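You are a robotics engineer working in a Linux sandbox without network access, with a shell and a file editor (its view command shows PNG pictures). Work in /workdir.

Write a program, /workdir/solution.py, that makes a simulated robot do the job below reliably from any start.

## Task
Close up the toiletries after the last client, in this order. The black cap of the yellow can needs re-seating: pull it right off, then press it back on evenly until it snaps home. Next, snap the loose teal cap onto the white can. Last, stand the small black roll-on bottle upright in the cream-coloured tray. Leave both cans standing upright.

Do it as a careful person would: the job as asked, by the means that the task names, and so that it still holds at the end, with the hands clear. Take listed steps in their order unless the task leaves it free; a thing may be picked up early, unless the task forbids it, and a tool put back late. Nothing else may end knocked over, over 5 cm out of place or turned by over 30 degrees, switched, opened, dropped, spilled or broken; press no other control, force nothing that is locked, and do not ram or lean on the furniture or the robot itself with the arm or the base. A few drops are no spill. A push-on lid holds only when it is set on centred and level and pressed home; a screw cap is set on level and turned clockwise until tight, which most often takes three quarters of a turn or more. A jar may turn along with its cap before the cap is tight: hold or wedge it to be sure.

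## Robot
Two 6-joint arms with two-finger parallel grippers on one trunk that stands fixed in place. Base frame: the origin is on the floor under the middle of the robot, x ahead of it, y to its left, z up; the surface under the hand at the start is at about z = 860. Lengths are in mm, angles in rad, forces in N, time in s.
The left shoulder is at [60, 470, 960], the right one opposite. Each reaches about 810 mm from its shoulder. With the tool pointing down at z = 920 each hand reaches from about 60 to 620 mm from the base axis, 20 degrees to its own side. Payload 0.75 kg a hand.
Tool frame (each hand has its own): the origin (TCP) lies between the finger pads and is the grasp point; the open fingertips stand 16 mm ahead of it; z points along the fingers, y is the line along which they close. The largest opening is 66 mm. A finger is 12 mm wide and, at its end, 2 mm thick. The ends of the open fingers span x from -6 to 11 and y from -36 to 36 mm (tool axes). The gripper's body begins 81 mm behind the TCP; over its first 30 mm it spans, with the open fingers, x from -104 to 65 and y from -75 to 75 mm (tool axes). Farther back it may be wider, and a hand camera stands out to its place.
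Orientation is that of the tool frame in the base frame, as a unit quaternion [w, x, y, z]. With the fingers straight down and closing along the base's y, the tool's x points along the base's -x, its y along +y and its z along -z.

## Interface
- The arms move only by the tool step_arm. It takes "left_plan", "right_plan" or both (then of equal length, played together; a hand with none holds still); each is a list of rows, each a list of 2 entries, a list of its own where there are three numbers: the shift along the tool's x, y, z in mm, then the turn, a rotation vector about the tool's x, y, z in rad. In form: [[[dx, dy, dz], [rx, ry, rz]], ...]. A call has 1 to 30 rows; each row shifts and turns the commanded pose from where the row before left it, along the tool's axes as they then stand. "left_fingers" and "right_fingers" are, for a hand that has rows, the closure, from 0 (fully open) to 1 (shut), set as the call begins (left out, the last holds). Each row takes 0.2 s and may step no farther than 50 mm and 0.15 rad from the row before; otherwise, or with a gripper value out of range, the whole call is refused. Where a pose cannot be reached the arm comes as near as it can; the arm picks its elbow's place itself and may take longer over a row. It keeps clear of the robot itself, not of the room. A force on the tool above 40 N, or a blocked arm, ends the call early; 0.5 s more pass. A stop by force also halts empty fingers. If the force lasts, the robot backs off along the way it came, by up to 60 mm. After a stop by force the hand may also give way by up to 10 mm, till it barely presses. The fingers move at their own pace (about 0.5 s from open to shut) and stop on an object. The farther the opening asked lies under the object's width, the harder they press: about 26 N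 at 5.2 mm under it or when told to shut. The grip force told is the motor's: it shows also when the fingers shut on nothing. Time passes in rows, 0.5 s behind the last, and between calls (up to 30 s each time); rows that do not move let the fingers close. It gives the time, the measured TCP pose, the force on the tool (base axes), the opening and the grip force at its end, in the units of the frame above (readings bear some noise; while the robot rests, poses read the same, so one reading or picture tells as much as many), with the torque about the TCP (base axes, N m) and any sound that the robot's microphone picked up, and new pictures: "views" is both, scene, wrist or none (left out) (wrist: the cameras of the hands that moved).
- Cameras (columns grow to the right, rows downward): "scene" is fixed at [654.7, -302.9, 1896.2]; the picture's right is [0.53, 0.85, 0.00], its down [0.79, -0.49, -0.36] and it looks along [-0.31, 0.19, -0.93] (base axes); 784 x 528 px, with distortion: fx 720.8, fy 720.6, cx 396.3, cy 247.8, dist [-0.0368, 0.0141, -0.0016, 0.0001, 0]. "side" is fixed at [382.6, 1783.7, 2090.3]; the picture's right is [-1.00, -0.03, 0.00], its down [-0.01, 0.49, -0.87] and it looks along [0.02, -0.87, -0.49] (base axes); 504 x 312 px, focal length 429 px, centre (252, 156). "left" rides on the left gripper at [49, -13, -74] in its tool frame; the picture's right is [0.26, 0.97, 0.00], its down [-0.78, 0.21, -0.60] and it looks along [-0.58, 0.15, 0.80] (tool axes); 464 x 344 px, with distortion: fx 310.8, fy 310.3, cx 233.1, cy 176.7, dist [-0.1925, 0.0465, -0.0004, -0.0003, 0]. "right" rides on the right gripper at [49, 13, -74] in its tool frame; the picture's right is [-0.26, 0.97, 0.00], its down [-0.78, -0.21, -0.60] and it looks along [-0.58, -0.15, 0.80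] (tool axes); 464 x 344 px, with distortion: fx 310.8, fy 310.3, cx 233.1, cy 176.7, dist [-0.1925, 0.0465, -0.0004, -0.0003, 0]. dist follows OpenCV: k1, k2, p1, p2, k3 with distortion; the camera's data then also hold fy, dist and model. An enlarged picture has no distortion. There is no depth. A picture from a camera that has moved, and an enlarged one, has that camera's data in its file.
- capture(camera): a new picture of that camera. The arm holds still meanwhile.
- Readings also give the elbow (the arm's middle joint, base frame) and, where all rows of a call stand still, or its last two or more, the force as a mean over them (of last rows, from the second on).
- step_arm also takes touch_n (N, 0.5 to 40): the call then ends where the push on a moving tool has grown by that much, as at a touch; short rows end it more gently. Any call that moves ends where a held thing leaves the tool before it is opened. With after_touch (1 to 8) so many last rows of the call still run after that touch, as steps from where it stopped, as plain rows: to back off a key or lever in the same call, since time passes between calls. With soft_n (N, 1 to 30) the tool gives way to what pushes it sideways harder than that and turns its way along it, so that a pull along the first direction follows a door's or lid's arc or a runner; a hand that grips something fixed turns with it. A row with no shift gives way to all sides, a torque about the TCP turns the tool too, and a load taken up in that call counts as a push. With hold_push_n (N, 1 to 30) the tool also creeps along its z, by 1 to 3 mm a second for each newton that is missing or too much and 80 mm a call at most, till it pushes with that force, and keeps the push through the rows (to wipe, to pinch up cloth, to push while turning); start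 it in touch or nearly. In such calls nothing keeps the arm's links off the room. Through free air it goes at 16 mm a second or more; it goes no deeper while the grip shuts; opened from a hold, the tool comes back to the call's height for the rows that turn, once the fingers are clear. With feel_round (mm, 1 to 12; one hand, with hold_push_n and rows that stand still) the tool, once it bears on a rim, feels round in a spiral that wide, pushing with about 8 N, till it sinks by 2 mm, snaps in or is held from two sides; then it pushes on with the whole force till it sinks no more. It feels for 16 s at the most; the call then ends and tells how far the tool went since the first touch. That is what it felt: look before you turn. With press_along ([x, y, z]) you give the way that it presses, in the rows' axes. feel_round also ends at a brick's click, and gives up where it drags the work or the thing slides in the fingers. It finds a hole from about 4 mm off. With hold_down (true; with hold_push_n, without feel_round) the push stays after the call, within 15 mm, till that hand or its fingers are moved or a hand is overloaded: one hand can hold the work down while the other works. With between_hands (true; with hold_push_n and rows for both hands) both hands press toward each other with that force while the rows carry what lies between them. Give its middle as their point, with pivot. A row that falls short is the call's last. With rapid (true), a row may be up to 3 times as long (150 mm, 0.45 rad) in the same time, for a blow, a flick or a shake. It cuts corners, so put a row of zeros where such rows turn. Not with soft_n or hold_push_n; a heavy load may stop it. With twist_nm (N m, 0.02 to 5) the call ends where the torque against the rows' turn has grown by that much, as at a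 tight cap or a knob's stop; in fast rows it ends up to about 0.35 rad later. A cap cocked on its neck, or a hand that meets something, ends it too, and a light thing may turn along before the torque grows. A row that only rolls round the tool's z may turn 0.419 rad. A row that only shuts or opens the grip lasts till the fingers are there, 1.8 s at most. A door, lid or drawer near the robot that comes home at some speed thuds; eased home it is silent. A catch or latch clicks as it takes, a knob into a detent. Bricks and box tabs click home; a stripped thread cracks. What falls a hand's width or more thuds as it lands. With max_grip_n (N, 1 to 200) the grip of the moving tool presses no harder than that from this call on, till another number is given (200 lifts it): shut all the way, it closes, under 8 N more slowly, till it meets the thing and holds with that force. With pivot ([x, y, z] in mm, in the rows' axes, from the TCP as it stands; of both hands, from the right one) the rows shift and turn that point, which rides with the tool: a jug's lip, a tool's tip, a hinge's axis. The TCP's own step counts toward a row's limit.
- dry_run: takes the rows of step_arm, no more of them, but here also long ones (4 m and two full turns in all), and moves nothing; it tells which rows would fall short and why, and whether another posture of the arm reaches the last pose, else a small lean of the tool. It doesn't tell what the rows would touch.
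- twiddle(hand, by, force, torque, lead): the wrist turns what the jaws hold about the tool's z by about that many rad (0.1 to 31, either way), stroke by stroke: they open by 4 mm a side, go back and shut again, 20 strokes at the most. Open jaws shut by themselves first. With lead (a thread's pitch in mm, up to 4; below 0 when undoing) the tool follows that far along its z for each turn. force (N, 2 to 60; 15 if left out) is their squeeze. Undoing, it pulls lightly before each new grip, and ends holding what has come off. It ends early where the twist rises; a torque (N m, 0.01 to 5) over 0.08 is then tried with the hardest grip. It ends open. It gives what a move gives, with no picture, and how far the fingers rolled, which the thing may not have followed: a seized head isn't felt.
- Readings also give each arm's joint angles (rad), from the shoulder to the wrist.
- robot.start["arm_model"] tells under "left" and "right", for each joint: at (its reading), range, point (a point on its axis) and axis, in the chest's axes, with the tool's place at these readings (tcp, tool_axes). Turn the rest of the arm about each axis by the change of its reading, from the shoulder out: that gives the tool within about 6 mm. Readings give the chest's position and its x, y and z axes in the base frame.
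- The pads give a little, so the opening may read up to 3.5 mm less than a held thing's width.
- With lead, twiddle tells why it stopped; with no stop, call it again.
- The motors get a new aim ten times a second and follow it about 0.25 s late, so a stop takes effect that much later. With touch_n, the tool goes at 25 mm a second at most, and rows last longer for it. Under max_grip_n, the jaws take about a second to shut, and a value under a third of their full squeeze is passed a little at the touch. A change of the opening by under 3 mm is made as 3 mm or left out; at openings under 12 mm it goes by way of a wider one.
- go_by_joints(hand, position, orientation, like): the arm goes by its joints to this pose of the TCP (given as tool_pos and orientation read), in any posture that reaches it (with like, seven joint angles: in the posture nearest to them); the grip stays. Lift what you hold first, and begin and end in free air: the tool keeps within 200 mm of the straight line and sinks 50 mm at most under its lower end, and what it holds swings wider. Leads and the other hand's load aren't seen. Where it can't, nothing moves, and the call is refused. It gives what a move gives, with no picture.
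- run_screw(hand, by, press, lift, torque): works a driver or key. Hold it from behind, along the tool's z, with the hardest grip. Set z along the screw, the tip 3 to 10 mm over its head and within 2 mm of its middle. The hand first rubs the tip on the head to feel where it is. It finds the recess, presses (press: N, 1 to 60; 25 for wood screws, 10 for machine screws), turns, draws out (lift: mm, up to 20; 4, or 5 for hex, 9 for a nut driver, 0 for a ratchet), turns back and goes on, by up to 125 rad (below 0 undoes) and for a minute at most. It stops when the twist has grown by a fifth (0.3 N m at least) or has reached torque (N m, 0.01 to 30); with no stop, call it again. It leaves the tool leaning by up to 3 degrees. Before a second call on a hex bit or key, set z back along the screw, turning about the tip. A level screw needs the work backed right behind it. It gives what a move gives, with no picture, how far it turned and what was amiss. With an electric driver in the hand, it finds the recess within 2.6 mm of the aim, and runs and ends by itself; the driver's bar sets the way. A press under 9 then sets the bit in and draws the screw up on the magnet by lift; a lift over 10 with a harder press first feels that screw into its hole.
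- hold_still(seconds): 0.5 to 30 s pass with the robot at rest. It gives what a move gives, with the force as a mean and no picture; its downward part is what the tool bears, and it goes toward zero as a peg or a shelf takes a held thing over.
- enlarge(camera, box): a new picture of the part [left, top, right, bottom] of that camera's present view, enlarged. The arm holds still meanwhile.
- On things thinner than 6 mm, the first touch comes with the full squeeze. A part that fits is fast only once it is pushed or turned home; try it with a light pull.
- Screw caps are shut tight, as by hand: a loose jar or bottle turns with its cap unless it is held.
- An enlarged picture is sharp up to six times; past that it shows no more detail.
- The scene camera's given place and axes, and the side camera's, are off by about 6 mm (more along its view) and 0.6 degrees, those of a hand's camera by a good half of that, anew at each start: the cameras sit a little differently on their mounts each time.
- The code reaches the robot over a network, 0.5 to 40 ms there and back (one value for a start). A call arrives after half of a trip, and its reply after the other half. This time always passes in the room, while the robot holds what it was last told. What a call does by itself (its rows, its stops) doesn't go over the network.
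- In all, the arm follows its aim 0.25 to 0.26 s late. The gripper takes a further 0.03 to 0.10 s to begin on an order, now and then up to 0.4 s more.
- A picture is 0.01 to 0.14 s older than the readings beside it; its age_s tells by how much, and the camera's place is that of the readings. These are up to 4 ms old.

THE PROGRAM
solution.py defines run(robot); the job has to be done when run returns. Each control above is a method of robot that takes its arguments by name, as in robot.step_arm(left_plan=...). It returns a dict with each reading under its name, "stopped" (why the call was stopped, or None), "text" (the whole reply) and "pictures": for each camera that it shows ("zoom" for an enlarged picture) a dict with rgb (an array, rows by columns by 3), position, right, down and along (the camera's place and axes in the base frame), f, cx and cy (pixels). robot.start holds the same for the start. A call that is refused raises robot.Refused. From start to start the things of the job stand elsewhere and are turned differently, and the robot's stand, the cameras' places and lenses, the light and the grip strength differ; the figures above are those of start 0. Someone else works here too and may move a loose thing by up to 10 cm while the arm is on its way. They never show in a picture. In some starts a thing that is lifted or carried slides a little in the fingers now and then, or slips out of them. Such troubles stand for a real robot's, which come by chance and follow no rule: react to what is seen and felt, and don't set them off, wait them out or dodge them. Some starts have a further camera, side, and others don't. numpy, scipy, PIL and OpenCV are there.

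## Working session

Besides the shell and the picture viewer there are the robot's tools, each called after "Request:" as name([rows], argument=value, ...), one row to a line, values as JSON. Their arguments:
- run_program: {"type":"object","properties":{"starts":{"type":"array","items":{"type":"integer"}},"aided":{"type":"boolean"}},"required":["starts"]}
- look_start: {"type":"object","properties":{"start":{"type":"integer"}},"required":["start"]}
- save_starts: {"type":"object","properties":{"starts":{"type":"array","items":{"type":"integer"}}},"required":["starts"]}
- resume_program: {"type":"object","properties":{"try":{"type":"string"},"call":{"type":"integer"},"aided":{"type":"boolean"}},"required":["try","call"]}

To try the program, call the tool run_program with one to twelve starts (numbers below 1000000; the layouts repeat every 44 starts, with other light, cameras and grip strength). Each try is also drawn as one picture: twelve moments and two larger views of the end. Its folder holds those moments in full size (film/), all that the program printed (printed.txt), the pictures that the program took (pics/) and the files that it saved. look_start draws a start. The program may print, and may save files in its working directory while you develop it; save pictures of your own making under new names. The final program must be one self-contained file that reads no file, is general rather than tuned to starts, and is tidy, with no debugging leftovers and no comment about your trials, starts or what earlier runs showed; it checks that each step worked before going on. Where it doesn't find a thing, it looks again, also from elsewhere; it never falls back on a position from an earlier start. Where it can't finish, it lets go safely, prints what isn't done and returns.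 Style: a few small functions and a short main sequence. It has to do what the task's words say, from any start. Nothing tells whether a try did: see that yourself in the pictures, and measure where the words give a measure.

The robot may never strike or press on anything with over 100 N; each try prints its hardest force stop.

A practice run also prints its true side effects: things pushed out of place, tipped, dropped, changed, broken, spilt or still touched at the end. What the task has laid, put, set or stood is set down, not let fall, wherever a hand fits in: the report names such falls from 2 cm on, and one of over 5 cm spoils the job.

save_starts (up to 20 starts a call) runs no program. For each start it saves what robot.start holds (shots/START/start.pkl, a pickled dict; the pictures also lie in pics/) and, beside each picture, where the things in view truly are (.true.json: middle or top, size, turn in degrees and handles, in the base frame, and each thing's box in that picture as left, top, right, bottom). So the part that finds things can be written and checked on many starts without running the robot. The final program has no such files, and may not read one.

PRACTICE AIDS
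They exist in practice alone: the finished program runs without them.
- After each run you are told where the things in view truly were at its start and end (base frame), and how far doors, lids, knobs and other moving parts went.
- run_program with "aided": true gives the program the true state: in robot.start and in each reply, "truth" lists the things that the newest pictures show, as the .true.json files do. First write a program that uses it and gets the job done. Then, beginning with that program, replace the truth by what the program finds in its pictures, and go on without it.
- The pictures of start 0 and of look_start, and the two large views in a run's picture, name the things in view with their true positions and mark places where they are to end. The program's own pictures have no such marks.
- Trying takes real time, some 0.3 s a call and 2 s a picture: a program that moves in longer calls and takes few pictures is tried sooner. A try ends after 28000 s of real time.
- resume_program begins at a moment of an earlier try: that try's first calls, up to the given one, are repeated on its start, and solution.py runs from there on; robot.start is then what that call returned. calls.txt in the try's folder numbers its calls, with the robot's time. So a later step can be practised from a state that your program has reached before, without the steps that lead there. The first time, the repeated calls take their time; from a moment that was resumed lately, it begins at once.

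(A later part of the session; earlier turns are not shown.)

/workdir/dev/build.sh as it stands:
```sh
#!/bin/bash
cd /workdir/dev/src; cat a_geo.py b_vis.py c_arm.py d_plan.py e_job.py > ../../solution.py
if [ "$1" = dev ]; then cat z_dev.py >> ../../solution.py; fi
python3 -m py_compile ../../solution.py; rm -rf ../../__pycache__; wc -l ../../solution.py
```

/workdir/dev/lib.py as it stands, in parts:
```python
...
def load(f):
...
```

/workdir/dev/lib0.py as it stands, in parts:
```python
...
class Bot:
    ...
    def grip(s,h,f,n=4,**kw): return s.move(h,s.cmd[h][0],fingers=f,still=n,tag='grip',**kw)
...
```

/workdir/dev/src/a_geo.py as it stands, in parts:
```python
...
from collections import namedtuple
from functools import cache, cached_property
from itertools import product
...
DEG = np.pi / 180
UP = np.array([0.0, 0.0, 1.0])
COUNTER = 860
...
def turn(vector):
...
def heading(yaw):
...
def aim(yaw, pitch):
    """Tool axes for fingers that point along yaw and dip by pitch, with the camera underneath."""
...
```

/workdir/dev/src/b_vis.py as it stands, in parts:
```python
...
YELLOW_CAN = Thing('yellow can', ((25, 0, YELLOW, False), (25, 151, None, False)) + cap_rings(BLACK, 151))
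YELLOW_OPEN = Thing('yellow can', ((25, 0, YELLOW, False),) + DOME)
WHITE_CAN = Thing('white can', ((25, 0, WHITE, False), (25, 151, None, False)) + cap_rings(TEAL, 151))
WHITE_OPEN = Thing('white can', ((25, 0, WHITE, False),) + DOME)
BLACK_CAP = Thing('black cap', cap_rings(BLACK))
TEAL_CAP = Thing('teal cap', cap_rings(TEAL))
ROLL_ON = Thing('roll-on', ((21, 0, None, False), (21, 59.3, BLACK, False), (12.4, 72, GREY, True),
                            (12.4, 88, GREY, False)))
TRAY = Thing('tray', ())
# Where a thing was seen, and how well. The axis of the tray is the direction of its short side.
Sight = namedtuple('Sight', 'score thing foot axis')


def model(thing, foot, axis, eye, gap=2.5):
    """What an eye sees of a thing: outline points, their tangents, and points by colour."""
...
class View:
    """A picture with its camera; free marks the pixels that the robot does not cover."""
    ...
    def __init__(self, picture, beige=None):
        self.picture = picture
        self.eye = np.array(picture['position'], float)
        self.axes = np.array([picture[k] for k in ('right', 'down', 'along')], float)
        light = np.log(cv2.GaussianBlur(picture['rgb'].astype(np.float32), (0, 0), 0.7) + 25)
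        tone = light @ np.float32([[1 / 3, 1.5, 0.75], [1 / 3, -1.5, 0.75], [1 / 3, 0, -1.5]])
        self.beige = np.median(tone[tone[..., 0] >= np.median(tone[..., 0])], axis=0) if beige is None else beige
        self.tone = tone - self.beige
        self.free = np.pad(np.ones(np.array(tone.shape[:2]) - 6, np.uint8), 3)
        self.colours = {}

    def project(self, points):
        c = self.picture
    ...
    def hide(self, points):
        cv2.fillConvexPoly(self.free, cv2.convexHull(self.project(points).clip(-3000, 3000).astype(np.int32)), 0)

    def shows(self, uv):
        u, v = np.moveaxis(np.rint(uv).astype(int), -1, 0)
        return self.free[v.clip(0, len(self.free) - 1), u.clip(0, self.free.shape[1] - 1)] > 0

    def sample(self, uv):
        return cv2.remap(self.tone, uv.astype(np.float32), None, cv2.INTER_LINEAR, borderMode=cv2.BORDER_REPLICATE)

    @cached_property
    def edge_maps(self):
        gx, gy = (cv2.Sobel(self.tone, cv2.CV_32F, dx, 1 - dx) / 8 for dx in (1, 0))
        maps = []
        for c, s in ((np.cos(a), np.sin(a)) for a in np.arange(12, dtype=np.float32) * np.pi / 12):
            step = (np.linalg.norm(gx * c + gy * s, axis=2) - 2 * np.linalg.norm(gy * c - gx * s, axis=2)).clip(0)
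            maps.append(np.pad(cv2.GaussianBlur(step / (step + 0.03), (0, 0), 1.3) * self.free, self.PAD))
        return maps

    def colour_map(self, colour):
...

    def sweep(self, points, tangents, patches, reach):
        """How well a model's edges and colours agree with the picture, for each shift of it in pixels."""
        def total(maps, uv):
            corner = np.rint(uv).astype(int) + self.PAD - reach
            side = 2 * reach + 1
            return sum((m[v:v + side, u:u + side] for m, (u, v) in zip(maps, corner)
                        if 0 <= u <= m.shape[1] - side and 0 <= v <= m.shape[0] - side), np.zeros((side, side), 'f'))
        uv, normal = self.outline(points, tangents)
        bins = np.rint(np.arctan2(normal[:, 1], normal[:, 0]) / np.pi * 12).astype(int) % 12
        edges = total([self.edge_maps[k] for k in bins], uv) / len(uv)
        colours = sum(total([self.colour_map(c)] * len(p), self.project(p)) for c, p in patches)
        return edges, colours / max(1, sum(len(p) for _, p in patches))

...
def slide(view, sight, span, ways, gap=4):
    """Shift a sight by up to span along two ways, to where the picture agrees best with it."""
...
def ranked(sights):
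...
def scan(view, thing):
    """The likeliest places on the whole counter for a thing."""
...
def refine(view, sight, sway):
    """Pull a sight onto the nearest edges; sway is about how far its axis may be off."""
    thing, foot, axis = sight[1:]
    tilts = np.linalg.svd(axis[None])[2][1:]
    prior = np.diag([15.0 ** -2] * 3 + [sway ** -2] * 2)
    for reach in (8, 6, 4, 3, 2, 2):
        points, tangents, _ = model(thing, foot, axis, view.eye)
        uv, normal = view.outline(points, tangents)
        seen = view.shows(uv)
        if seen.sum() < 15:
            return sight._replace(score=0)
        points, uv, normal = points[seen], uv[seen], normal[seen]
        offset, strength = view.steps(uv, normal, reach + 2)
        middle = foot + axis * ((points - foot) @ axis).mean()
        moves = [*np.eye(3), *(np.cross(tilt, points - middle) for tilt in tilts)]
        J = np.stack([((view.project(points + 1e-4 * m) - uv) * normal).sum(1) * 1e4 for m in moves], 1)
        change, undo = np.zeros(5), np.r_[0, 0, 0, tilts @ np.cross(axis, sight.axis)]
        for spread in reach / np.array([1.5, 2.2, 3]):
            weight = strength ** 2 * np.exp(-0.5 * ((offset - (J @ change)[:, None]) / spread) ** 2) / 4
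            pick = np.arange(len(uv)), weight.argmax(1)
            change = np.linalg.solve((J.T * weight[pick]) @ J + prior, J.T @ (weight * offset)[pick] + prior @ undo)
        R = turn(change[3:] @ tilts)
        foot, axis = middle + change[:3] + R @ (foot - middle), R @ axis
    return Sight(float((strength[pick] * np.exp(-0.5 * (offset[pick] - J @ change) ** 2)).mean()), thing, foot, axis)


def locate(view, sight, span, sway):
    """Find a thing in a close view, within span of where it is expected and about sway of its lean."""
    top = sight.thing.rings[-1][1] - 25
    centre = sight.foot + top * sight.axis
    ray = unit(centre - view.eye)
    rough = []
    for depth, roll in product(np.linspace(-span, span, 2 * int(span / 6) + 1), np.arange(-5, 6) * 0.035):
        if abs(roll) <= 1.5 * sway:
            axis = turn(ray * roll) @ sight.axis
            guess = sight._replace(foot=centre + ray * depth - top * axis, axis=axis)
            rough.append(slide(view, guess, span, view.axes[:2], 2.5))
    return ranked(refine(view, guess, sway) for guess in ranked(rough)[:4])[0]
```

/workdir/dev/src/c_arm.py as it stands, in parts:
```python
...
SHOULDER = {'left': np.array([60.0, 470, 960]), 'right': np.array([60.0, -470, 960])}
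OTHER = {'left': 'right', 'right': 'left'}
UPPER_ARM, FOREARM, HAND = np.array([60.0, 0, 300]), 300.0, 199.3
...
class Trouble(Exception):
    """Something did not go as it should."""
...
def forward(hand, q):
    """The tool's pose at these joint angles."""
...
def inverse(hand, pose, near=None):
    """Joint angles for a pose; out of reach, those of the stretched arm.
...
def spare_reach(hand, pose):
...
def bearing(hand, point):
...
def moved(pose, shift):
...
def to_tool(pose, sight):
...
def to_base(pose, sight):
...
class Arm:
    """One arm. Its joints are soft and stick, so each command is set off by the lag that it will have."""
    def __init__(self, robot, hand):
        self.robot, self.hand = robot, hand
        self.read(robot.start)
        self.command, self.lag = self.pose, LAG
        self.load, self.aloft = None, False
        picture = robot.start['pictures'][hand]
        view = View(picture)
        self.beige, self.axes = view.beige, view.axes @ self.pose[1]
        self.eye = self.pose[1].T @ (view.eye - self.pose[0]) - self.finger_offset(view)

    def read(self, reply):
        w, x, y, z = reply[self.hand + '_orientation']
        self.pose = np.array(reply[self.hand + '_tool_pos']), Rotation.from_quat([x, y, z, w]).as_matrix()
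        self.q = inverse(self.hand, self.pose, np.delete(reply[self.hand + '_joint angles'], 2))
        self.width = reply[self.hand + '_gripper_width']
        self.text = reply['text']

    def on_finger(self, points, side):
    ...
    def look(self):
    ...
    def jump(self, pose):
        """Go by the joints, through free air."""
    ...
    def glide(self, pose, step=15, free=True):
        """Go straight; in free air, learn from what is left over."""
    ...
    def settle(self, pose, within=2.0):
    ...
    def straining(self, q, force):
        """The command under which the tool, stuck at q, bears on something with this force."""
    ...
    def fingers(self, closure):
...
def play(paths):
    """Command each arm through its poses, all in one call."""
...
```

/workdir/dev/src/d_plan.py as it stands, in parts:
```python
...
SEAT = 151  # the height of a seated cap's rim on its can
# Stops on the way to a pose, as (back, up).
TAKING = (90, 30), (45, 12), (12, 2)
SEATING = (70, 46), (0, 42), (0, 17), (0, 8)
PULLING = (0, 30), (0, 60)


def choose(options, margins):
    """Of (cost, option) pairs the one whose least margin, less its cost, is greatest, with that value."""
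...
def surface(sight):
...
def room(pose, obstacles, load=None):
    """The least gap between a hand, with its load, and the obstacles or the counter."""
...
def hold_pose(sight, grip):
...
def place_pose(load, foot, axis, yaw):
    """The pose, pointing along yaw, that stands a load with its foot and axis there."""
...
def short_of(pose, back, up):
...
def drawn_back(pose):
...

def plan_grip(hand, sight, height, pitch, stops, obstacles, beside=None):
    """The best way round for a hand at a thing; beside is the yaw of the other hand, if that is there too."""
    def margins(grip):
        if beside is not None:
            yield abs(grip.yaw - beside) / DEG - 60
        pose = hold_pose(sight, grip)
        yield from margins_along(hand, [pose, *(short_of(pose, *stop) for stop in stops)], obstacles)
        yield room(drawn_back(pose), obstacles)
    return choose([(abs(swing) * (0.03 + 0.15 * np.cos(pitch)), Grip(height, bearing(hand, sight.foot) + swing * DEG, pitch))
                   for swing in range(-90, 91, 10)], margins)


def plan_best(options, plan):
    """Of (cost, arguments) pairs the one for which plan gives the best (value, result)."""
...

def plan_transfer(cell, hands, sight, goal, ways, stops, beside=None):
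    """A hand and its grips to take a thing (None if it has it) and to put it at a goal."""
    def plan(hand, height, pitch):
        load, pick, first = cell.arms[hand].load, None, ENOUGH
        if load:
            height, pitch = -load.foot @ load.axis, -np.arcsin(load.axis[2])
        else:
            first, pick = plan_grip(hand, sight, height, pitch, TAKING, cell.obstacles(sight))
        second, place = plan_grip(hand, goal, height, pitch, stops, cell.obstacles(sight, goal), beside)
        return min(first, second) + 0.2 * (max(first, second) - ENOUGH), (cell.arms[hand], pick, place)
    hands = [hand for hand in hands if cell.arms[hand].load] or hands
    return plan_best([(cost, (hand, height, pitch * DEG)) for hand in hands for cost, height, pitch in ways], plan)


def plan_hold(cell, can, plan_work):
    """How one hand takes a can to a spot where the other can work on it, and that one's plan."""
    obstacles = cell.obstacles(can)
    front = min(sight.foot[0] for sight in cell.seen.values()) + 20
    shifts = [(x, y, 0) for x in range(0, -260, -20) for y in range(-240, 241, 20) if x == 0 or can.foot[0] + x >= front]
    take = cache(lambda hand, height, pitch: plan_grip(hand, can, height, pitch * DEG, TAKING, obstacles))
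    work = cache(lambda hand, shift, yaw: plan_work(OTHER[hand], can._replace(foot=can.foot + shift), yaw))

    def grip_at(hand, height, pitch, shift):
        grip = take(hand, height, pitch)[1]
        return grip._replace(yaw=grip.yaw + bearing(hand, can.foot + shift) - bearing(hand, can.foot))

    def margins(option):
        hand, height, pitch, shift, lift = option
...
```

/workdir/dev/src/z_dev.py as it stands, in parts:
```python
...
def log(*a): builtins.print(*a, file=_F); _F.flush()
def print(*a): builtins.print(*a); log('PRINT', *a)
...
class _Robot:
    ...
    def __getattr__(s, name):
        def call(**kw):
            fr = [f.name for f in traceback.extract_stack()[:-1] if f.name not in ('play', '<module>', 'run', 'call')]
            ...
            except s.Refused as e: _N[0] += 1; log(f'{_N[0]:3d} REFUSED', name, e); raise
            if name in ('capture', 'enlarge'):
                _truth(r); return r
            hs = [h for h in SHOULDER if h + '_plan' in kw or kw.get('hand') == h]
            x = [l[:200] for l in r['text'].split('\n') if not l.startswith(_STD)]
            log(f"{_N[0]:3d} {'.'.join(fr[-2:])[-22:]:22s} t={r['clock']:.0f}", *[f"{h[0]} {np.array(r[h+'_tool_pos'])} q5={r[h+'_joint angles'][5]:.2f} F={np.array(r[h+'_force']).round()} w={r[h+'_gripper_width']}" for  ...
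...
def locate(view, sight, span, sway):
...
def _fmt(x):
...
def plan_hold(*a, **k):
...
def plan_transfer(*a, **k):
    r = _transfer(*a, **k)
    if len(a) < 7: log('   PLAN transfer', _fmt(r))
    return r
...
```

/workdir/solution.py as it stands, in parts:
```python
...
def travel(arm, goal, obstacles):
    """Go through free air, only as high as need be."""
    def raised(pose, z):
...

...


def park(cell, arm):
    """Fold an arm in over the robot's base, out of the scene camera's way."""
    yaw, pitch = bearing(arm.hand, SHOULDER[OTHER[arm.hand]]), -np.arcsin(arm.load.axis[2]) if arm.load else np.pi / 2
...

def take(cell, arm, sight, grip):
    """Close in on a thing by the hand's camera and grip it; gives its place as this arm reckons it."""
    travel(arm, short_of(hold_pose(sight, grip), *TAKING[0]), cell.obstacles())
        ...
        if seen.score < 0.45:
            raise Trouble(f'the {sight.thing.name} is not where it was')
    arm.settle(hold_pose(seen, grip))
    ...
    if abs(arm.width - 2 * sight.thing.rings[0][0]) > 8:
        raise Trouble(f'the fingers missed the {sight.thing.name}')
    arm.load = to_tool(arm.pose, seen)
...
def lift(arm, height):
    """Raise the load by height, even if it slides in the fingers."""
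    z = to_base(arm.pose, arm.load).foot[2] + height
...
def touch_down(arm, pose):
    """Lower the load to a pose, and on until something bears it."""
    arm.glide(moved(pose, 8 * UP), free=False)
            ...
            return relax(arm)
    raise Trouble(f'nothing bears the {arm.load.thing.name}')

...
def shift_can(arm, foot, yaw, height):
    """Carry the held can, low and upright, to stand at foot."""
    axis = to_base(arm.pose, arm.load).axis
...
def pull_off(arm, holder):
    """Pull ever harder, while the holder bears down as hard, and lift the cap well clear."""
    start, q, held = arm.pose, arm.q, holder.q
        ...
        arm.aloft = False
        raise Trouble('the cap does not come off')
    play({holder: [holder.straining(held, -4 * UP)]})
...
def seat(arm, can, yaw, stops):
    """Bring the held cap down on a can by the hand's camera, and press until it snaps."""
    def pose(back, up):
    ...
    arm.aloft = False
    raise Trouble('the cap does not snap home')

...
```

```bash
cd /workdir/dev/src && python3 - <<'E'
p='b_vis.py'; s=open(p).read()
s=s.replace('''        self.colours = {}

    def project''','''        self.maps = {}

    def project''')
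s=s.replace('''        cv2.fillConvexPoly(self.free, cv2.convexHull(self.project(points).clip(-3000, 3000).astype(np.int32)), 0)
''','''        hull = cv2.convexHull(self.project(points).clip(-3000, 3000).astype(np.int32))
        cv2.polylines(cv2.fillConvexPoly(self.free, hull, 0), [hull], True, 0, 4)
        self.maps = {}
''')
a=s.index('    @cached_property\n'); b=s.index('    def sweep')
s=s[:a]+'''    def edge_map(self, direction):
        """How clearly each pixel is an edge that faces this way, counted in twelfths of a half turn."""
        if direction not in self.maps:
            gx, gy = (cv2.Sobel(self.tone, cv2.CV_32F, dx, 1 - dx) / 8 for dx in (1, 0))
            c, s = np.float32(heading(direction * np.pi / 12)[:2])
            step = (np.linalg.norm(gx * c + gy * s, axis=2) - 2 * np.linalg.norm(gy * c - gx * s, axis=2)).clip(0)
            self.maps[direction] = np.pad(cv2.GaussianBlur(step / (step + 0.03), (0, 0), 1.3) * self.free, self.PAD)
        return self.maps[direction]

    def colour_map(self, colour):
        if colour not in self.maps:
            misfit = (((self.tone - np.float32(colour[0])) / np.float32(colour[1])) ** 2).sum(2)
            self.maps[colour] = np.pad(np.exp(-misfit / 4) * self.free, self.PAD)
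        return self.maps[colour]

'''+s[b:]
s=s.replace("total([self.edge_maps[k] for k in bins], uv)","total(map(self.edge_map, bins), uv)")
s=s.replace('''    return Sight(float((strength[pick] * np.exp(-0.5 * (offset[pick] - J @ change) ** 2)).mean()), thing, foot, axis)
''','''    agreement = strength[pick] * np.exp(-0.5 * (offset[pick] - J @ change) ** 2)
    return Sight(float(agreement.sum() / (len(uv) + 6)), thing, foot, axis)
''')
a=s.index('    rough = []\n    for depth, roll')
s=s[:a]+'''    axes = [turn(ray * roll) @ sight.axis for roll in np.arange(-5, 6) * 0.035 if abs(roll) <= 1.5 * sway]
    rough = [ranked(slide(view, sight._replace(foot=centre + ray * depth - top * axis, axis=axis), span, view.axes[:2], 2.5)
                    for axis in axes)[0] for depth in np.linspace(-span, span, 2 * int(span / 5) + 1)]
    return ranked(refine(view, guess, sway) for guess in rough)[0]
'''
open(p,'w').write(s)
p='a_geo.py'; s=open(p).read()
s=s.replace("from functools import cache, cached_property","from functools import cache")
open(p,'w').write(s)

p='c_arm.py'; s=open(p).read()
s=s.replace('''        self.robot, self.hand = robot, hand
        self.read(robot.start)
''','''        self.robot, self.hand, self.heard = robot, hand, set()
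        self.read(robot.start)
''')
s=s.replace('''        self.text = reply['text']
''','''        self.heard |= {sound for sound in ('pop', 'snap') if sound in reply['text']}
''')
open(p,'w').write(s)

p='d_plan.py'; s=open(p).read()
s=s.replace('''# Stops on the way to a pose, as (back, up).
TAKING = (90, 30), (45, 12), (12, 2)
SEATING = (70, 46), (0, 42), (0, 17), (0, 8)
PULLING = (0, 30), (0, 60)
''','')
s=s.replace('''def plan_grip(hand, sight, height, pitch, stops, obstacles, beside=None):''','''def way_in(hand, pose):
    """Where a hand stops to look on its way to a grip."""
    return [short_of(pose, back, up) for back, up in ((90, 30), (45, 12), (12, 2))]


def way_up(hand, pose):
    return [moved(pose, up * UP) for up in (35, 70)]


def way_off(hand, pose):
    return way_in(hand, pose) + way_up(hand, pose)


def way_on(hand, pose):
    """The way to seat a cap begins off to one side, where the cap does not hide the can."""
    R = aim(np.arctan2(*pose[1][1::-1, 2]), 42 * DEG)
    return [(pose[0] + R @ [0, -105 if hand == 'left' else 105, -110], R), *way_up(hand, pose)]


def plan_grip(hand, sight, height, pitch, way, obstacles, beside=None):''')
s=s.replace("[pose, *(short_of(pose, *stop) for stop in stops)]","[pose, *way(hand, pose)]")
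s=s.replace("def plan_transfer(cell, hands, sight, goal, ways, stops, beside=None):","def plan_transfer(cell, sight, goal, styles, way):")
s=s.replace("plan_grip(hand, sight, height, pitch, TAKING, cell.obstacles(sight))","plan_grip(hand, sight, height, pitch, way_in, cell.obstacles(sight))")
s=s.replace("plan_grip(hand, goal, height, pitch, stops, cell.obstacles(sight, goal), beside)","plan_grip(hand, goal, height, pitch, way, cell.obstacles(sight, goal))")
s=s.replace("hands = [hand for hand in hands if cell.arms[hand].load] or hands","hands = [hand for hand, arm in cell.arms.items() if arm.load] or cell.arms")
s=s.replace("for cost, height, pitch in ways]","for cost, height, pitch in styles]")
s=s.replace("pitch * DEG, TAKING, obstacles","pitch * DEG, way_in, obstacles")
open(p,'w').write(s)
E
cat > e_job.py <<'E'


# ---------------------------------------------------------------- the work cell

class Cell:
    """The arms, where each thing was last seen, and what has been done."""

    def __init__(self, robot):
        self.robot = robot
        self.arms = {hand: Arm(robot, hand) for hand in SHOULDER}
        self.seen, self.homes, self.snapped = {}, {}, set()

    def obstacles(self, *but):
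        names = [sight.thing.name for sight in but if sight]
        return np.vstack([[[0, 0, 0]], *(surface(sight) for name, sight in self.seen.items() if name not in names)])

    def views(self):
        yield View(self.robot.capture(camera='scene')['pictures']['scene'])

    def find(self, view, *looks):
        sights = [sight for thing in looks for sight in scan(view, thing)
                  if all(np.linalg.norm(sight.foot - other.foot) > 35
                         for other in self.seen.values() if TRAY not in (thing, other.thing))]
        best = ranked(sights)[0]
        if best.score > 0.27:
            self.seen[best.thing.name] = best

    def survey(self):
        """Find all things of the job that stand on the counter."""
        view, self.seen = next(self.views()), {}
        held = [arm.load.thing for arm in self.arms.values() if arm.load]
        for looks in ((TRAY,), (YELLOW_CAN, YELLOW_OPEN), (WHITE_CAN, WHITE_OPEN), (ROLL_ON,)):
            if looks[0] not in held:
                self.find(view, *looks)
        for can, cap in ((YELLOW_OPEN, BLACK_CAP), (WHITE_OPEN, TEAL_CAP)):
            if cap not in held and any(sight.thing is can for sight in self.seen.values()):
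                self.find(view, cap)

    def need(self, thing):
        for sight in (self.seen.get(thing.name), *(arm.load for arm in self.arms.values())):
            if sight and sight.thing.name == thing.name:
                return sight
        raise Trouble(f'the {thing.name} is not to be seen')


def travel(arm, goal, obstacles):
    """Go through free air, only as high as need be."""
    def raised(pose, z):
        pose = moved(pose, UP * (z - pose[0][2]))
        while spare_reach(arm.hand, pose) < 12:
            pose = moved(pose, -10 * heading(bearing(arm.hand, pose[0])))
        return pose

    def margins(z):
        for q in np.linspace(*(inverse(arm.hand, raised(pose, z)) for pose in (arm.pose, goal)), 12):
            yield room(forward(arm.hand, q), obstacles, arm.load) - 8
    z = choose([(lift / 20, max(arm.pose[0][2], goal[0][2]) + lift) for lift in range(0, 200, 30)], margins)[1]
    for pose in (raised(arm.pose, z), raised(goal, z)):
        if min(np.linalg.norm(pose[0] - end[0]) for end in (arm.pose, goal)) > 20:
            arm.jump(pose)
    arm.jump(goal)


def park(cell, arm):
    """Fold an arm in over the robot's base, out of the scene camera's way."""
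    yaw, pitch = bearing(arm.hand, SHOULDER[OTHER[arm.hand]]), -np.arcsin(arm.load.axis[2]) if arm.load else np.pi / 2
    p, R = SHOULDER[arm.hand] + (250 + HAND * np.cos(pitch)) * heading(yaw) + 190 * UP, aim(yaw, pitch)
    if np.linalg.norm(arm.pose[0] - p) > 50:
        travel(arm, (p, R), cell.obstacles(arm.load))


def spot(view, sight, span, sway):
    seen = locate(view, sight, span, sway)
    if seen.score < SURE:
        raise Trouble(f'the {sight.thing.name} is not where it was')
    return seen


def take(cell, arm, sight, grip):
    """Close in on a thing by the hand's camera and grip it; gives its place as this arm reckons it."""
    travel(arm, way_in(arm.hand, hold_pose(sight, grip))[0], cell.obstacles())
    sight, arm.engaged = spot(arm.look(), sight, 45, 0.06), True
    for stop, span, sway in ((1, 12, 0.01), (2, 7, 0.003)):
        arm.glide(way_in(arm.hand, hold_pose(sight, grip))[stop])
        sight = spot(arm.look(), sight, span, sway)
    arm.settle(hold_pose(sight, grip))
    arm.fingers(1)
    if abs(arm.width - 2 * sight.thing.rings[0][0]) > 8:
        raise Trouble(f'the fingers missed the {sight.thing.name}')
    arm.load = to_tool(arm.pose, sight)
    check_load(arm, 8, 0.003)
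    return to_base(arm.pose, arm.load)


def check_load(arm, span=28, sway=0.06):
    """See how the load lies in the fingers now; gives the view with the load blanked out."""
    view = arm.look()
    seen = locate(view, to_base(arm.pose, arm.load), span, sway)
    if seen.score > SURE:
        arm.load = to_tool(arm.pose, seen)
    view.hide(model(*to_base(arm.pose, arm.load)[1:], view.eye)[0])
    return view


def lift(arm, height):
    """Raise the load by height, even if it slides in the fingers."""
    z = to_base(arm.pose, arm.load).foot[2] + height
    arm.aloft = True
    for _ in range(3):
        arm.glide(moved(arm.pose, height * UP))
        check_load(arm)
        height = z - to_base(arm.pose, arm.load).foot[2]
        if height < 7:
            break


def touch_down(arm, pose):
    """Lower the load to a pose, and on until something bears it."""
    arm.glide(moved(pose, 8 * UP), free=False)
    for depth in (10, 20, 30):
        arm.glide(moved(pose, -depth * UP), step=5, free=False)
        if arm.pose[0][2] > pose[0][2] - depth + 5:
            arm.aloft = False
            return relax(arm)
    raise Trouble(f'nothing bears the {arm.load.thing.name}')


def relax(arm):
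    play({arm: [arm.straining(arm.q, 0 * UP)]})


def release(arm):
    relax(arm)
    arm.load = None
    arm.fingers(0)
    arm.engaged = False
    arm.glide(drawn_back(arm.pose))


def shift_can(arm, foot, yaw, height):
    """Carry the held can, low and upright, to stand at foot."""
    axis = to_base(arm.pose, arm.load).axis
    lift(arm, height)
    arm.glide(place_pose(arm.load, foot + height * UP, axis, yaw), free=False)
    check_load(arm)
    touch_down(arm, place_pose(arm.load, foot, axis, yaw))


def pull_off(arm, holder):
    """Pull ever harder, while the holder bears down as hard, and lift the cap well clear."""
    start, q, held = arm.pose, arm.q, holder.q
    arm.heard.clear()
    for force in range(3, 37, 3):
        play({arm: [arm.straining(q, force * UP)] * 2, holder: [holder.straining(held, -(force + 3) * UP)] * 2})
        if 'pop' in arm.heard or arm.pose[0][2] > start[0][2] + 15:
            break
    else:
        raise Trouble('the cap does not come off')
    arm.aloft = True
    play({holder: [holder.straining(held, -4 * UP)]})
    arm.glide(moved(start, 60 * UP))


def on_top(can):
    return can._replace(foot=can.foot + SEAT * can.axis)


def seat(arm, can, yaw):
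    """Bring the held cap down on a can by the hand's camera, and press until it snaps."""
    def pose(up):
        return place_pose(arm.load, on_top(can).foot + up * UP, can.axis, yaw)
    check_load(arm)
    arm.glide(pose(60))
    for up in (17, 8):
        arm.settle(pose(up), 3)
        seen = locate(check_load(arm, 12, 0.02), can, 8, 0.002)
        can = seen if seen.score > SURE else can
    arm.heard.clear()
    arm.glide(pose(0), step=5, free=False)
    q, arm.aloft = inverse(arm.hand, pose(0), arm.q), False
    for force in range(3, 34, 3):
        play({arm: [arm.straining(q, -force * UP)] * 2})
        if 'snap' in arm.heard:
            return
    raise Trouble('the cap does not snap home')


def clear(cell):
    """Get both hands out of the way. One keeps what it carries, unless that is a can."""
    for arm in sorted(cell.arms.values(), key=lambda arm: -arm.pose[0][2]):
        if arm.aloft and arm.load.thing in (YELLOW_CAN, WHITE_CAN, WHITE_OPEN):
            touch_down(arm, moved(arm.pose, UP * (COUNTER - to_base(arm.pose, arm.load).foot[2])))
        if arm.engaged and not arm.aloft:
            release(arm)
        park(cell, arm)


# ---------------------------------------------------------------- the job

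# Ways to hold a thing, as (cost, height, pitch in degrees).
CAP_STYLES = [(abs(pitch - 42) / 5 + (height - 25), height, pitch) for height in (25, 28) for pitch in (30, 34, 38, 42, 48, 54)]
BOTTLE_STYLES = [(abs(pitch - 65) / 8, 48, pitch) for pitch in range(40, 91, 10)]


def reseat(cell, can, bare, cap):
    """One hand holds the can while the other pulls its cap off and presses it on again."""
    def plan_work(hand, can, beside):
        return plan_best([(cost, (pitch * DEG,)) for cost, height, pitch in CAP_STYLES if height == 25],
                         lambda pitch: plan_grip(hand, on_top(can), 24, pitch, way_off, cell.obstacles(can), beside))
    value, (hold, grip) = plan_hold(cell, can, plan_work)
    holder, arm = hold.arm, cell.arms[OTHER[hold.arm.hand]]
    home = take(cell, holder, can, hold.grip).foot
    if hold.shift.any():
        shift_can(holder, home + hold.shift, hold.yaw, hold.lift)
    cell.seen[can.thing.name] = there = can._replace(foot=can.foot + hold.shift)
    seen = take(cell, arm, there, grip._replace(height=SEAT + grip.height))
    arm.load = to_tool(arm.pose, on_top(seen)._replace(thing=cap))
    pull_off(arm, holder)
    seat(arm, seen._replace(thing=bare), grip.yaw)
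    cell.snapped.add(cap)
    release(arm)
    park(cell, arm)
    if hold.shift.any():
        shift_can(holder, home, hold.grip.yaw, hold.lift)
    cell.seen[can.thing.name] = can


def fetch(cell, arm, sight, grip, height):
    """Pick a thing up, unless the hand has it; gives how far this arm's reckoning is off the survey's."""
    if not arm.load:
        arm.offset = take(cell, arm, sight, grip).foot - sight.foot
        del cell.seen[sight.thing.name]
        lift(arm, height)
    return arm.offset


def fit(cell, can, cap):
    """Put a loose cap on a can."""
    value, (arm, pick, place) = plan_transfer(cell, cap, on_top(can), CAP_STYLES, way_on)
    can = can._replace(foot=can.foot + fetch(cell, arm, cap, pick, 40))
    travel(arm, way_on(arm.hand, hold_pose(on_top(can), place))[0], cell.obstacles())
    can = spot(check_load(arm), can, 35, 0.04)
    arm.glide(moved(hold_pose(on_top(can), place), 72 * UP))
    seat(arm, can, place.yaw)
    cell.snapped.add(cap.thing)


def close_can(cell, closed, bare, cap):
    can = cell.need(closed)
    if can.thing is bare:
        fit(cell, can, cell.need(cap))
    elif cap not in cell.snapped:
        reseat(cell, can, bare, cap)
    else:
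        return True


def stow_roll_on(cell):
    bottle, tray = cell.need(ROLL_ON), cell.need(TRAY)
    offset = bottle.foot - tray.foot
    if 'roll-on' in cell.seen and abs(offset @ tray.axis) < 65 and abs(offset @ np.cross(UP, tray.axis)) < 80:
        return True
    goal = Sight(1, ROLL_ON, tray.foot + 4 * UP, UP)
    value, (arm, pick, place) = plan_transfer(cell, bottle, goal, BOTTLE_STYLES, way_up)
    foot = goal.foot + fetch(cell, arm, bottle, pick, 70)
    travel(arm, place_pose(arm.load, foot + 70 * UP, UP, place.yaw), cell.obstacles())
    check_load(arm)
    touch_down(arm, place_pose(arm.load, foot, UP, place.yaw))


STEPS = (('re-seating the black cap', lambda cell: close_can(cell, YELLOW_CAN, YELLOW_OPEN, BLACK_CAP)),
         ('capping the white can', lambda cell: close_can(cell, WHITE_CAN, WHITE_OPEN, TEAL_CAP)),
         ('standing the roll-on in the tray', stow_roll_on))


def run(robot):
    cell, troubles = Cell(robot), 0
    for _ in range(12):
        try:
            clear(cell)
            cell.survey()
            if all(step(cell) for _, step in STEPS):
                return print('done')
        except Trouble as trouble:
            print(trouble)
E
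python3 - <<'E'
p='c_arm.py'; s=open(p).read()
s=s.replace("        self.load, self.aloft = None, False\n        picture","        self.load, self.aloft, self.engaged = None, False, False\n        picture")
open(p,'w').write(s)
p='b_vis.py'; s=open(p).read()
s=s.replace("Sight = namedtuple('Sight', 'score thing foot axis')\n","Sight = namedtuple('Sight', 'score thing foot axis')\nSURE = 0.48  # the score of a close look that can be trusted\n")
open(p,'w').write(s)
p='z_dev.py'; s=open(p).read()
s=s.replace("    if len(a) < 7: log('   PLAN transfer', _fmt(r))","    log('   PLAN transfer', _fmt(r))")
s=s.replace("            if name in ('capture', 'enlarge'):\n","            if name in ('capture', 'enlarge'):\n                if 'heard' in r['text']: log('   (capture)', [l for l in r['text'].split('\\n') if 'heard' in l])\n")
open(p,'w').write(s)
E
cd /workdir; dev/build.sh dev
```

```text
1018 ../../solution.py
```

Request:
run_program(starts=[2,3,8,19], aided=true)

```text
start 2: the program ran to its end; ended at 155 s after 121 calls; force stops 0; side effects: roll on tipped; roll on was dropped, not set down; roll on bottle was let fall 19 cm into its place; picture: runs/015_start2/film.png
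truly, at the start (base frame, mm): mousse can middle [511.0, -78.0, 950.0], turned 68.0 degrees; dry shampoo can middle [506.0, 45.0, 950.0], turned 116.0 degrees; roll on bottle middle [262.0, -512.0, 904.0], turned -151.0 degrees; sorting tray top [496.0, -322.0, 864.0], turned -178.0 degrees; mousse cap middle [511.0, -78.0, 1035.0], turned 68.0 degrees; sorting tray middle [496.0, -322.0, 882.0], turned -178.0 degrees; pumice stone middle [580.0, 590.0, 872.0], turned -75.0 degrees; teal gel nail stand middle [580.0, 350.0, 873.0], turned -90.0 degrees; dry shampoo cap middle [390.0, 130.0, 884.0], turned -90.0 degrees; red gel nail stand middle [630.0, 450.0, 873.0], turned -90.0 degrees
truly, at the end (base frame, mm): mousse can middle [508.0, -80.0, 950.0], turned 68.0 degrees; dry shampoo can middle [506.0, 45.0, 950.0], turned 116.0 degrees; roll on bottle middle [552.0, -392.0, 901.0], turned -112.0 degrees; sorting tray top [497.0, -325.0, 864.0], turned -178.0 degrees
truly, parts that move: battery charger switch turns from 0 (shut) to 20 (open) degrees: 0 at the start, 0 to 0 on the way, 0 at the end; wax warmer dial turns from 0 (shut) to 240 (open) degrees: 0 at the start, 0 to 0 on the way, 0 at the end; lipstick drawer slides from 0 (shut) to 400 (open) mm: 0 at the start, 0 to 0 on the way, 0 at the end; water flosser switch turns from 0 (shut) to 20 (open) degrees: -0 at the start, -0 to -0 on the way, -0 at the end
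stopped in row 5 (right hand): the held thing left the tool; the commanded pose is now the measured one
the roll-on slipped out of the fingers
done

start 3: the program ran to its end; ended at 152 s after 119 calls; force stops 0; side effects: none; picture: runs/015_start3/film.png
truly, at the start (base frame, mm): mousse can middle [475.0, 0.0, 950.0], turned 138.0 degrees; dry shampoo can middle [528.0, 115.0, 950.0], turned 163.0 degrees; roll on bottle middle [484.0, -339.0, 904.0], turned -1.0 degrees; sorting tray top [492.0, -204.0, 864.0], turned -92.0 degrees; bath sponge middle [450.0, -450.0, 876.0]; mousse cap middle [475.0, 0.0, 1035.0], turned 138.0 degrees; dry shampoo cap middle [440.0, 230.0, 884.0], turned -90.0 degrees; sorting tray middle [492.0, -204.0, 882.0], turned -92.0 degrees; glass cloth middle [702.0, -482.0, 863.0], its own corners [[584.0, -376.0, 863.0], [594.0, -593.0, 863.0], [813.0, -584.0, 863.0], [804.0, -367.0, 863.0]], 100% lying open
truly, at the end (base frame, mm): mousse can middle [475.0, -1.0, 950.0], turned 138.0 degrees; dry shampoo can middle [525.0, 117.0, 950.0], turned 163.0 degrees; roll on bottle middle [482.0, -208.0, 908.0], turned -83.0 degrees; sorting tray top [492.0, -204.0, 864.0], turned -91.0 degrees
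truly, parts that move: wax warmer dial turns from 0 (shut) to 240 (open) degrees: 0 at the start, 0 to 0 on the way, 0 at the end; battery charger switch turns from 0 (shut) to 20 (open) degrees: 0 at the start, 0 to 0 on the way, 0 at the end; charger contact spring slides from 0 (shut) to 5 (open) mm: -0 at the start, -0 to -0 on the way, -0 at the end; water flosser switch turns from 0 (shut) to 20 (open) degrees: -0 at the start, -0 to -0 on the way, -0 at the end
the roll-on is not where it was
done

start 8: the program ran to its end; ended at 181 s after 121 calls; force stops 0; side effects: dry shampoo/cap is still touched; picture: runs/015_start8/film.png
truly, at the start (base frame, mm): mousse can middle [418.0, -55.0, 950.0], turned 1.0 degrees; dry shampoo can middle [464.0, 66.0, 950.0], turned 111.0 degrees; roll on bottle middle [319.0, -400.0, 904.0], turned -126.0 degrees; sorting tray top [497.0, -287.0, 864.0], turned 43.0 degrees; mousse cap middle [418.0, -55.0, 1035.0], turned 1.0 degrees; dry shampoo cap middle [390.0, 130.0, 884.0], turned -90.0 degrees; sorting tray middle [497.0, -287.0, 882.0], turned 43.0 degrees; wax tin middle [620.0, 150.0, 895.0], turned -90.0 degrees; rechargeable battery middle [630.0, -12.0, 885.0], turned -90.0 degrees; rechargeable battery middle [630.0, -76.0, 885.0], turned -90.0 degrees
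truly, at the end (base frame, mm): mousse can middle [417.0, -55.0, 950.0], turned -1.0 degrees; dry shampoo can middle [464.0, 66.0, 950.0], turned 111.0 degrees; roll on bottle middle [319.0, -400.0, 904.0], turned -126.0 degrees; sorting tray top [497.0, -287.0, 864.0], turned 43.0 degrees; dry shampoo cap middle [337.0, 40.0, 1125.0], turned -72.0 degrees; mousse cap middle [417.0, -55.0, 1035.0], turned 0.0 degrees; wax tin middle [620.0, 150.0, 895.0], turned -90.0 degrees; rechargeable battery middle [630.0, -12.0, 885.0], turned -90.0 degrees; rechargeable battery middle [650.0, 20.0, 885.0], turned -90.0 degrees; rechargeable battery middle [630.0, -76.0, 885.0], turned -90.0 degrees; rechargeable battery middle [650.0, -44.0, 885.0], turned -90.0 degrees; nail polish bottle middle [610.0, 250.0, 896.0], turned -70.0 degrees; sorting tray middle [497.0, -287.0, 882.0], turned 43.0 degrees
truly, parts that move: battery charger switch turns from 0 (shut) to 20 (open) degrees: 0 at the start, 0 to 0 on the way, 0 at the end; wax warmer dial turns from 0 (shut) to 240 (open) degrees: 0 at the start, 0 to 0 on the way, 0 at the end
the white can is not where it was
the white can is not where it was
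the white can is not where it was
the white can is not where it was
the white can is not where it was
the white can is not where it was
the white can is not where it was
the white can is not where it was
the white can is not where it was
the white can is not where it was
the white can is not where it was

start 19: the program ran to its end; ended at 203 s after 144 calls; force stops 6, the hardest at 40 N; side effects: cell tipped; dry shampoo tipped; mousse tipped; mousse/cap tipped; mousse was pushed out of place; cell was pushed out of place; picture: runs/015_start19/film.png
truly, at the start (base frame, mm): mousse can middle [454.0, -71.0, 950.0], turned -123.0 degrees; dry shampoo can middle [486.0, 84.0, 950.0], turned -149.0 degrees; roll on bottle middle [313.0, -418.0, 904.0], turned 89.0 degrees; sorting tray top [388.0, -241.0, 864.0], turned -96.0 degrees; bath sponge middle [400.0, -450.0, 876.0]; mousse cap middle [454.0, -71.0, 1035.0], turned -123.0 degrees; sorting tray middle [388.0, -241.0, 882.0], turned -96.0 degrees; dry shampoo cap middle [390.0, 230.0, 884.0], turned -90.0 degrees; glass cloth middle [652.0, -482.0, 863.0], its own corners [[534.0, -376.0, 863.0], [544.0, -593.0, 863.0], [763.0, -584.0, 863.0], [754.0, -367.0, 863.0]], 100% lying open; rechargeable battery middle [630.0, 88.0, 885.0], turned -90.0 degrees; rechargeable battery middle [630.0, 24.0, 885.0], turned -90.0 degrees
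truly, at the end (base frame, mm): mousse can middle [614.0, -25.0, 885.0], turned -164.0 degrees; dry shampoo can middle [344.0, 154.0, 885.0], turned 37.0 degrees; roll on bottle middle [313.0, -418.0, 904.0], turned 89.0 degrees; sorting tray top [388.0, -241.0, 864.0], turned -96.0 degrees; rechargeable battery middle [630.0, 88.0, 885.0], turned -90.0 degrees; rechargeable battery middle [650.0, 56.0, 885.0], turned -90.0 degrees; rechargeable battery middle [663.0, 32.0, 867.0], turned -76.0 degrees; rechargeable battery middle [650.0, 120.0, 885.0], turned -90.0 degrees; mousse cap middle [672.0, -6.0, 887.0], turned -175.0 degrees; battery charger switch middle [782.0, 6.0, 880.0], turned to 0.0 degrees (shut 0.0, open 20.0); electric toothbrush middle [700.0, -130.0, 971.0], turned -90.0 degrees; wax tin middle [620.0, 250.0, 895.0], turned -90.0 degrees; battery charger middle [822.0, 40.0, 874.0], turned -90.0 degrees; wax warmer dial middle [723.0, 240.0, 903.0], turned to 0.0 degrees (shut 0.0, open 240.0); wax warmer middle [815.0, 240.0, 917.0], turned -90.0 degrees; nail polish bottle middle [610.0, 350.0, 896.0], turned -70.0 degrees
truly, parts that move: battery charger switch turns from 0 (shut) to 20 (open) degrees: 0 at the start, 0 to 0 on the way, 0 at the end; wax warmer dial turns from 0 (shut) to 240 (open) degrees: 0 at the start, 0 to 0 on the way, 0 at the end; charger contact spring slides from 0 (shut) to 5 (open) mm: -0 at the start, -0 to -0 on the way, -0 at the end
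the cap does not snap home
the black cap is not where it was
stopped (left hand): the force on the tool passed its limit at 40 N (the readings are from after the stop); the commanded pose is now the measured one
stopped (left hand): the force on the tool passed its limit at 40 N (the readings are from after the stop); the commanded pose is now the measured one
stopped (left hand): the force on the tool passed its limit at 40 N (the readings are from after the stop); the commanded pose is now the measured one
stopped (left hand): the force on the tool passed its limit at 40 N (the readings are from after the stop); the commanded pose is now the measured one
stopped (left hand): the force on the tool passed its limit at 40 N (the readings are from after the stop); the commanded pose is now the measured one
stopped in row 2 (left hand): the force on the tool passed its limit at 40 N (the readings are from after the stop); the commanded pose is now the measured one
the black cap slipped out of the fingers
the black cap is not where it was
the black cap is not where it was
the black cap is not where it was
```

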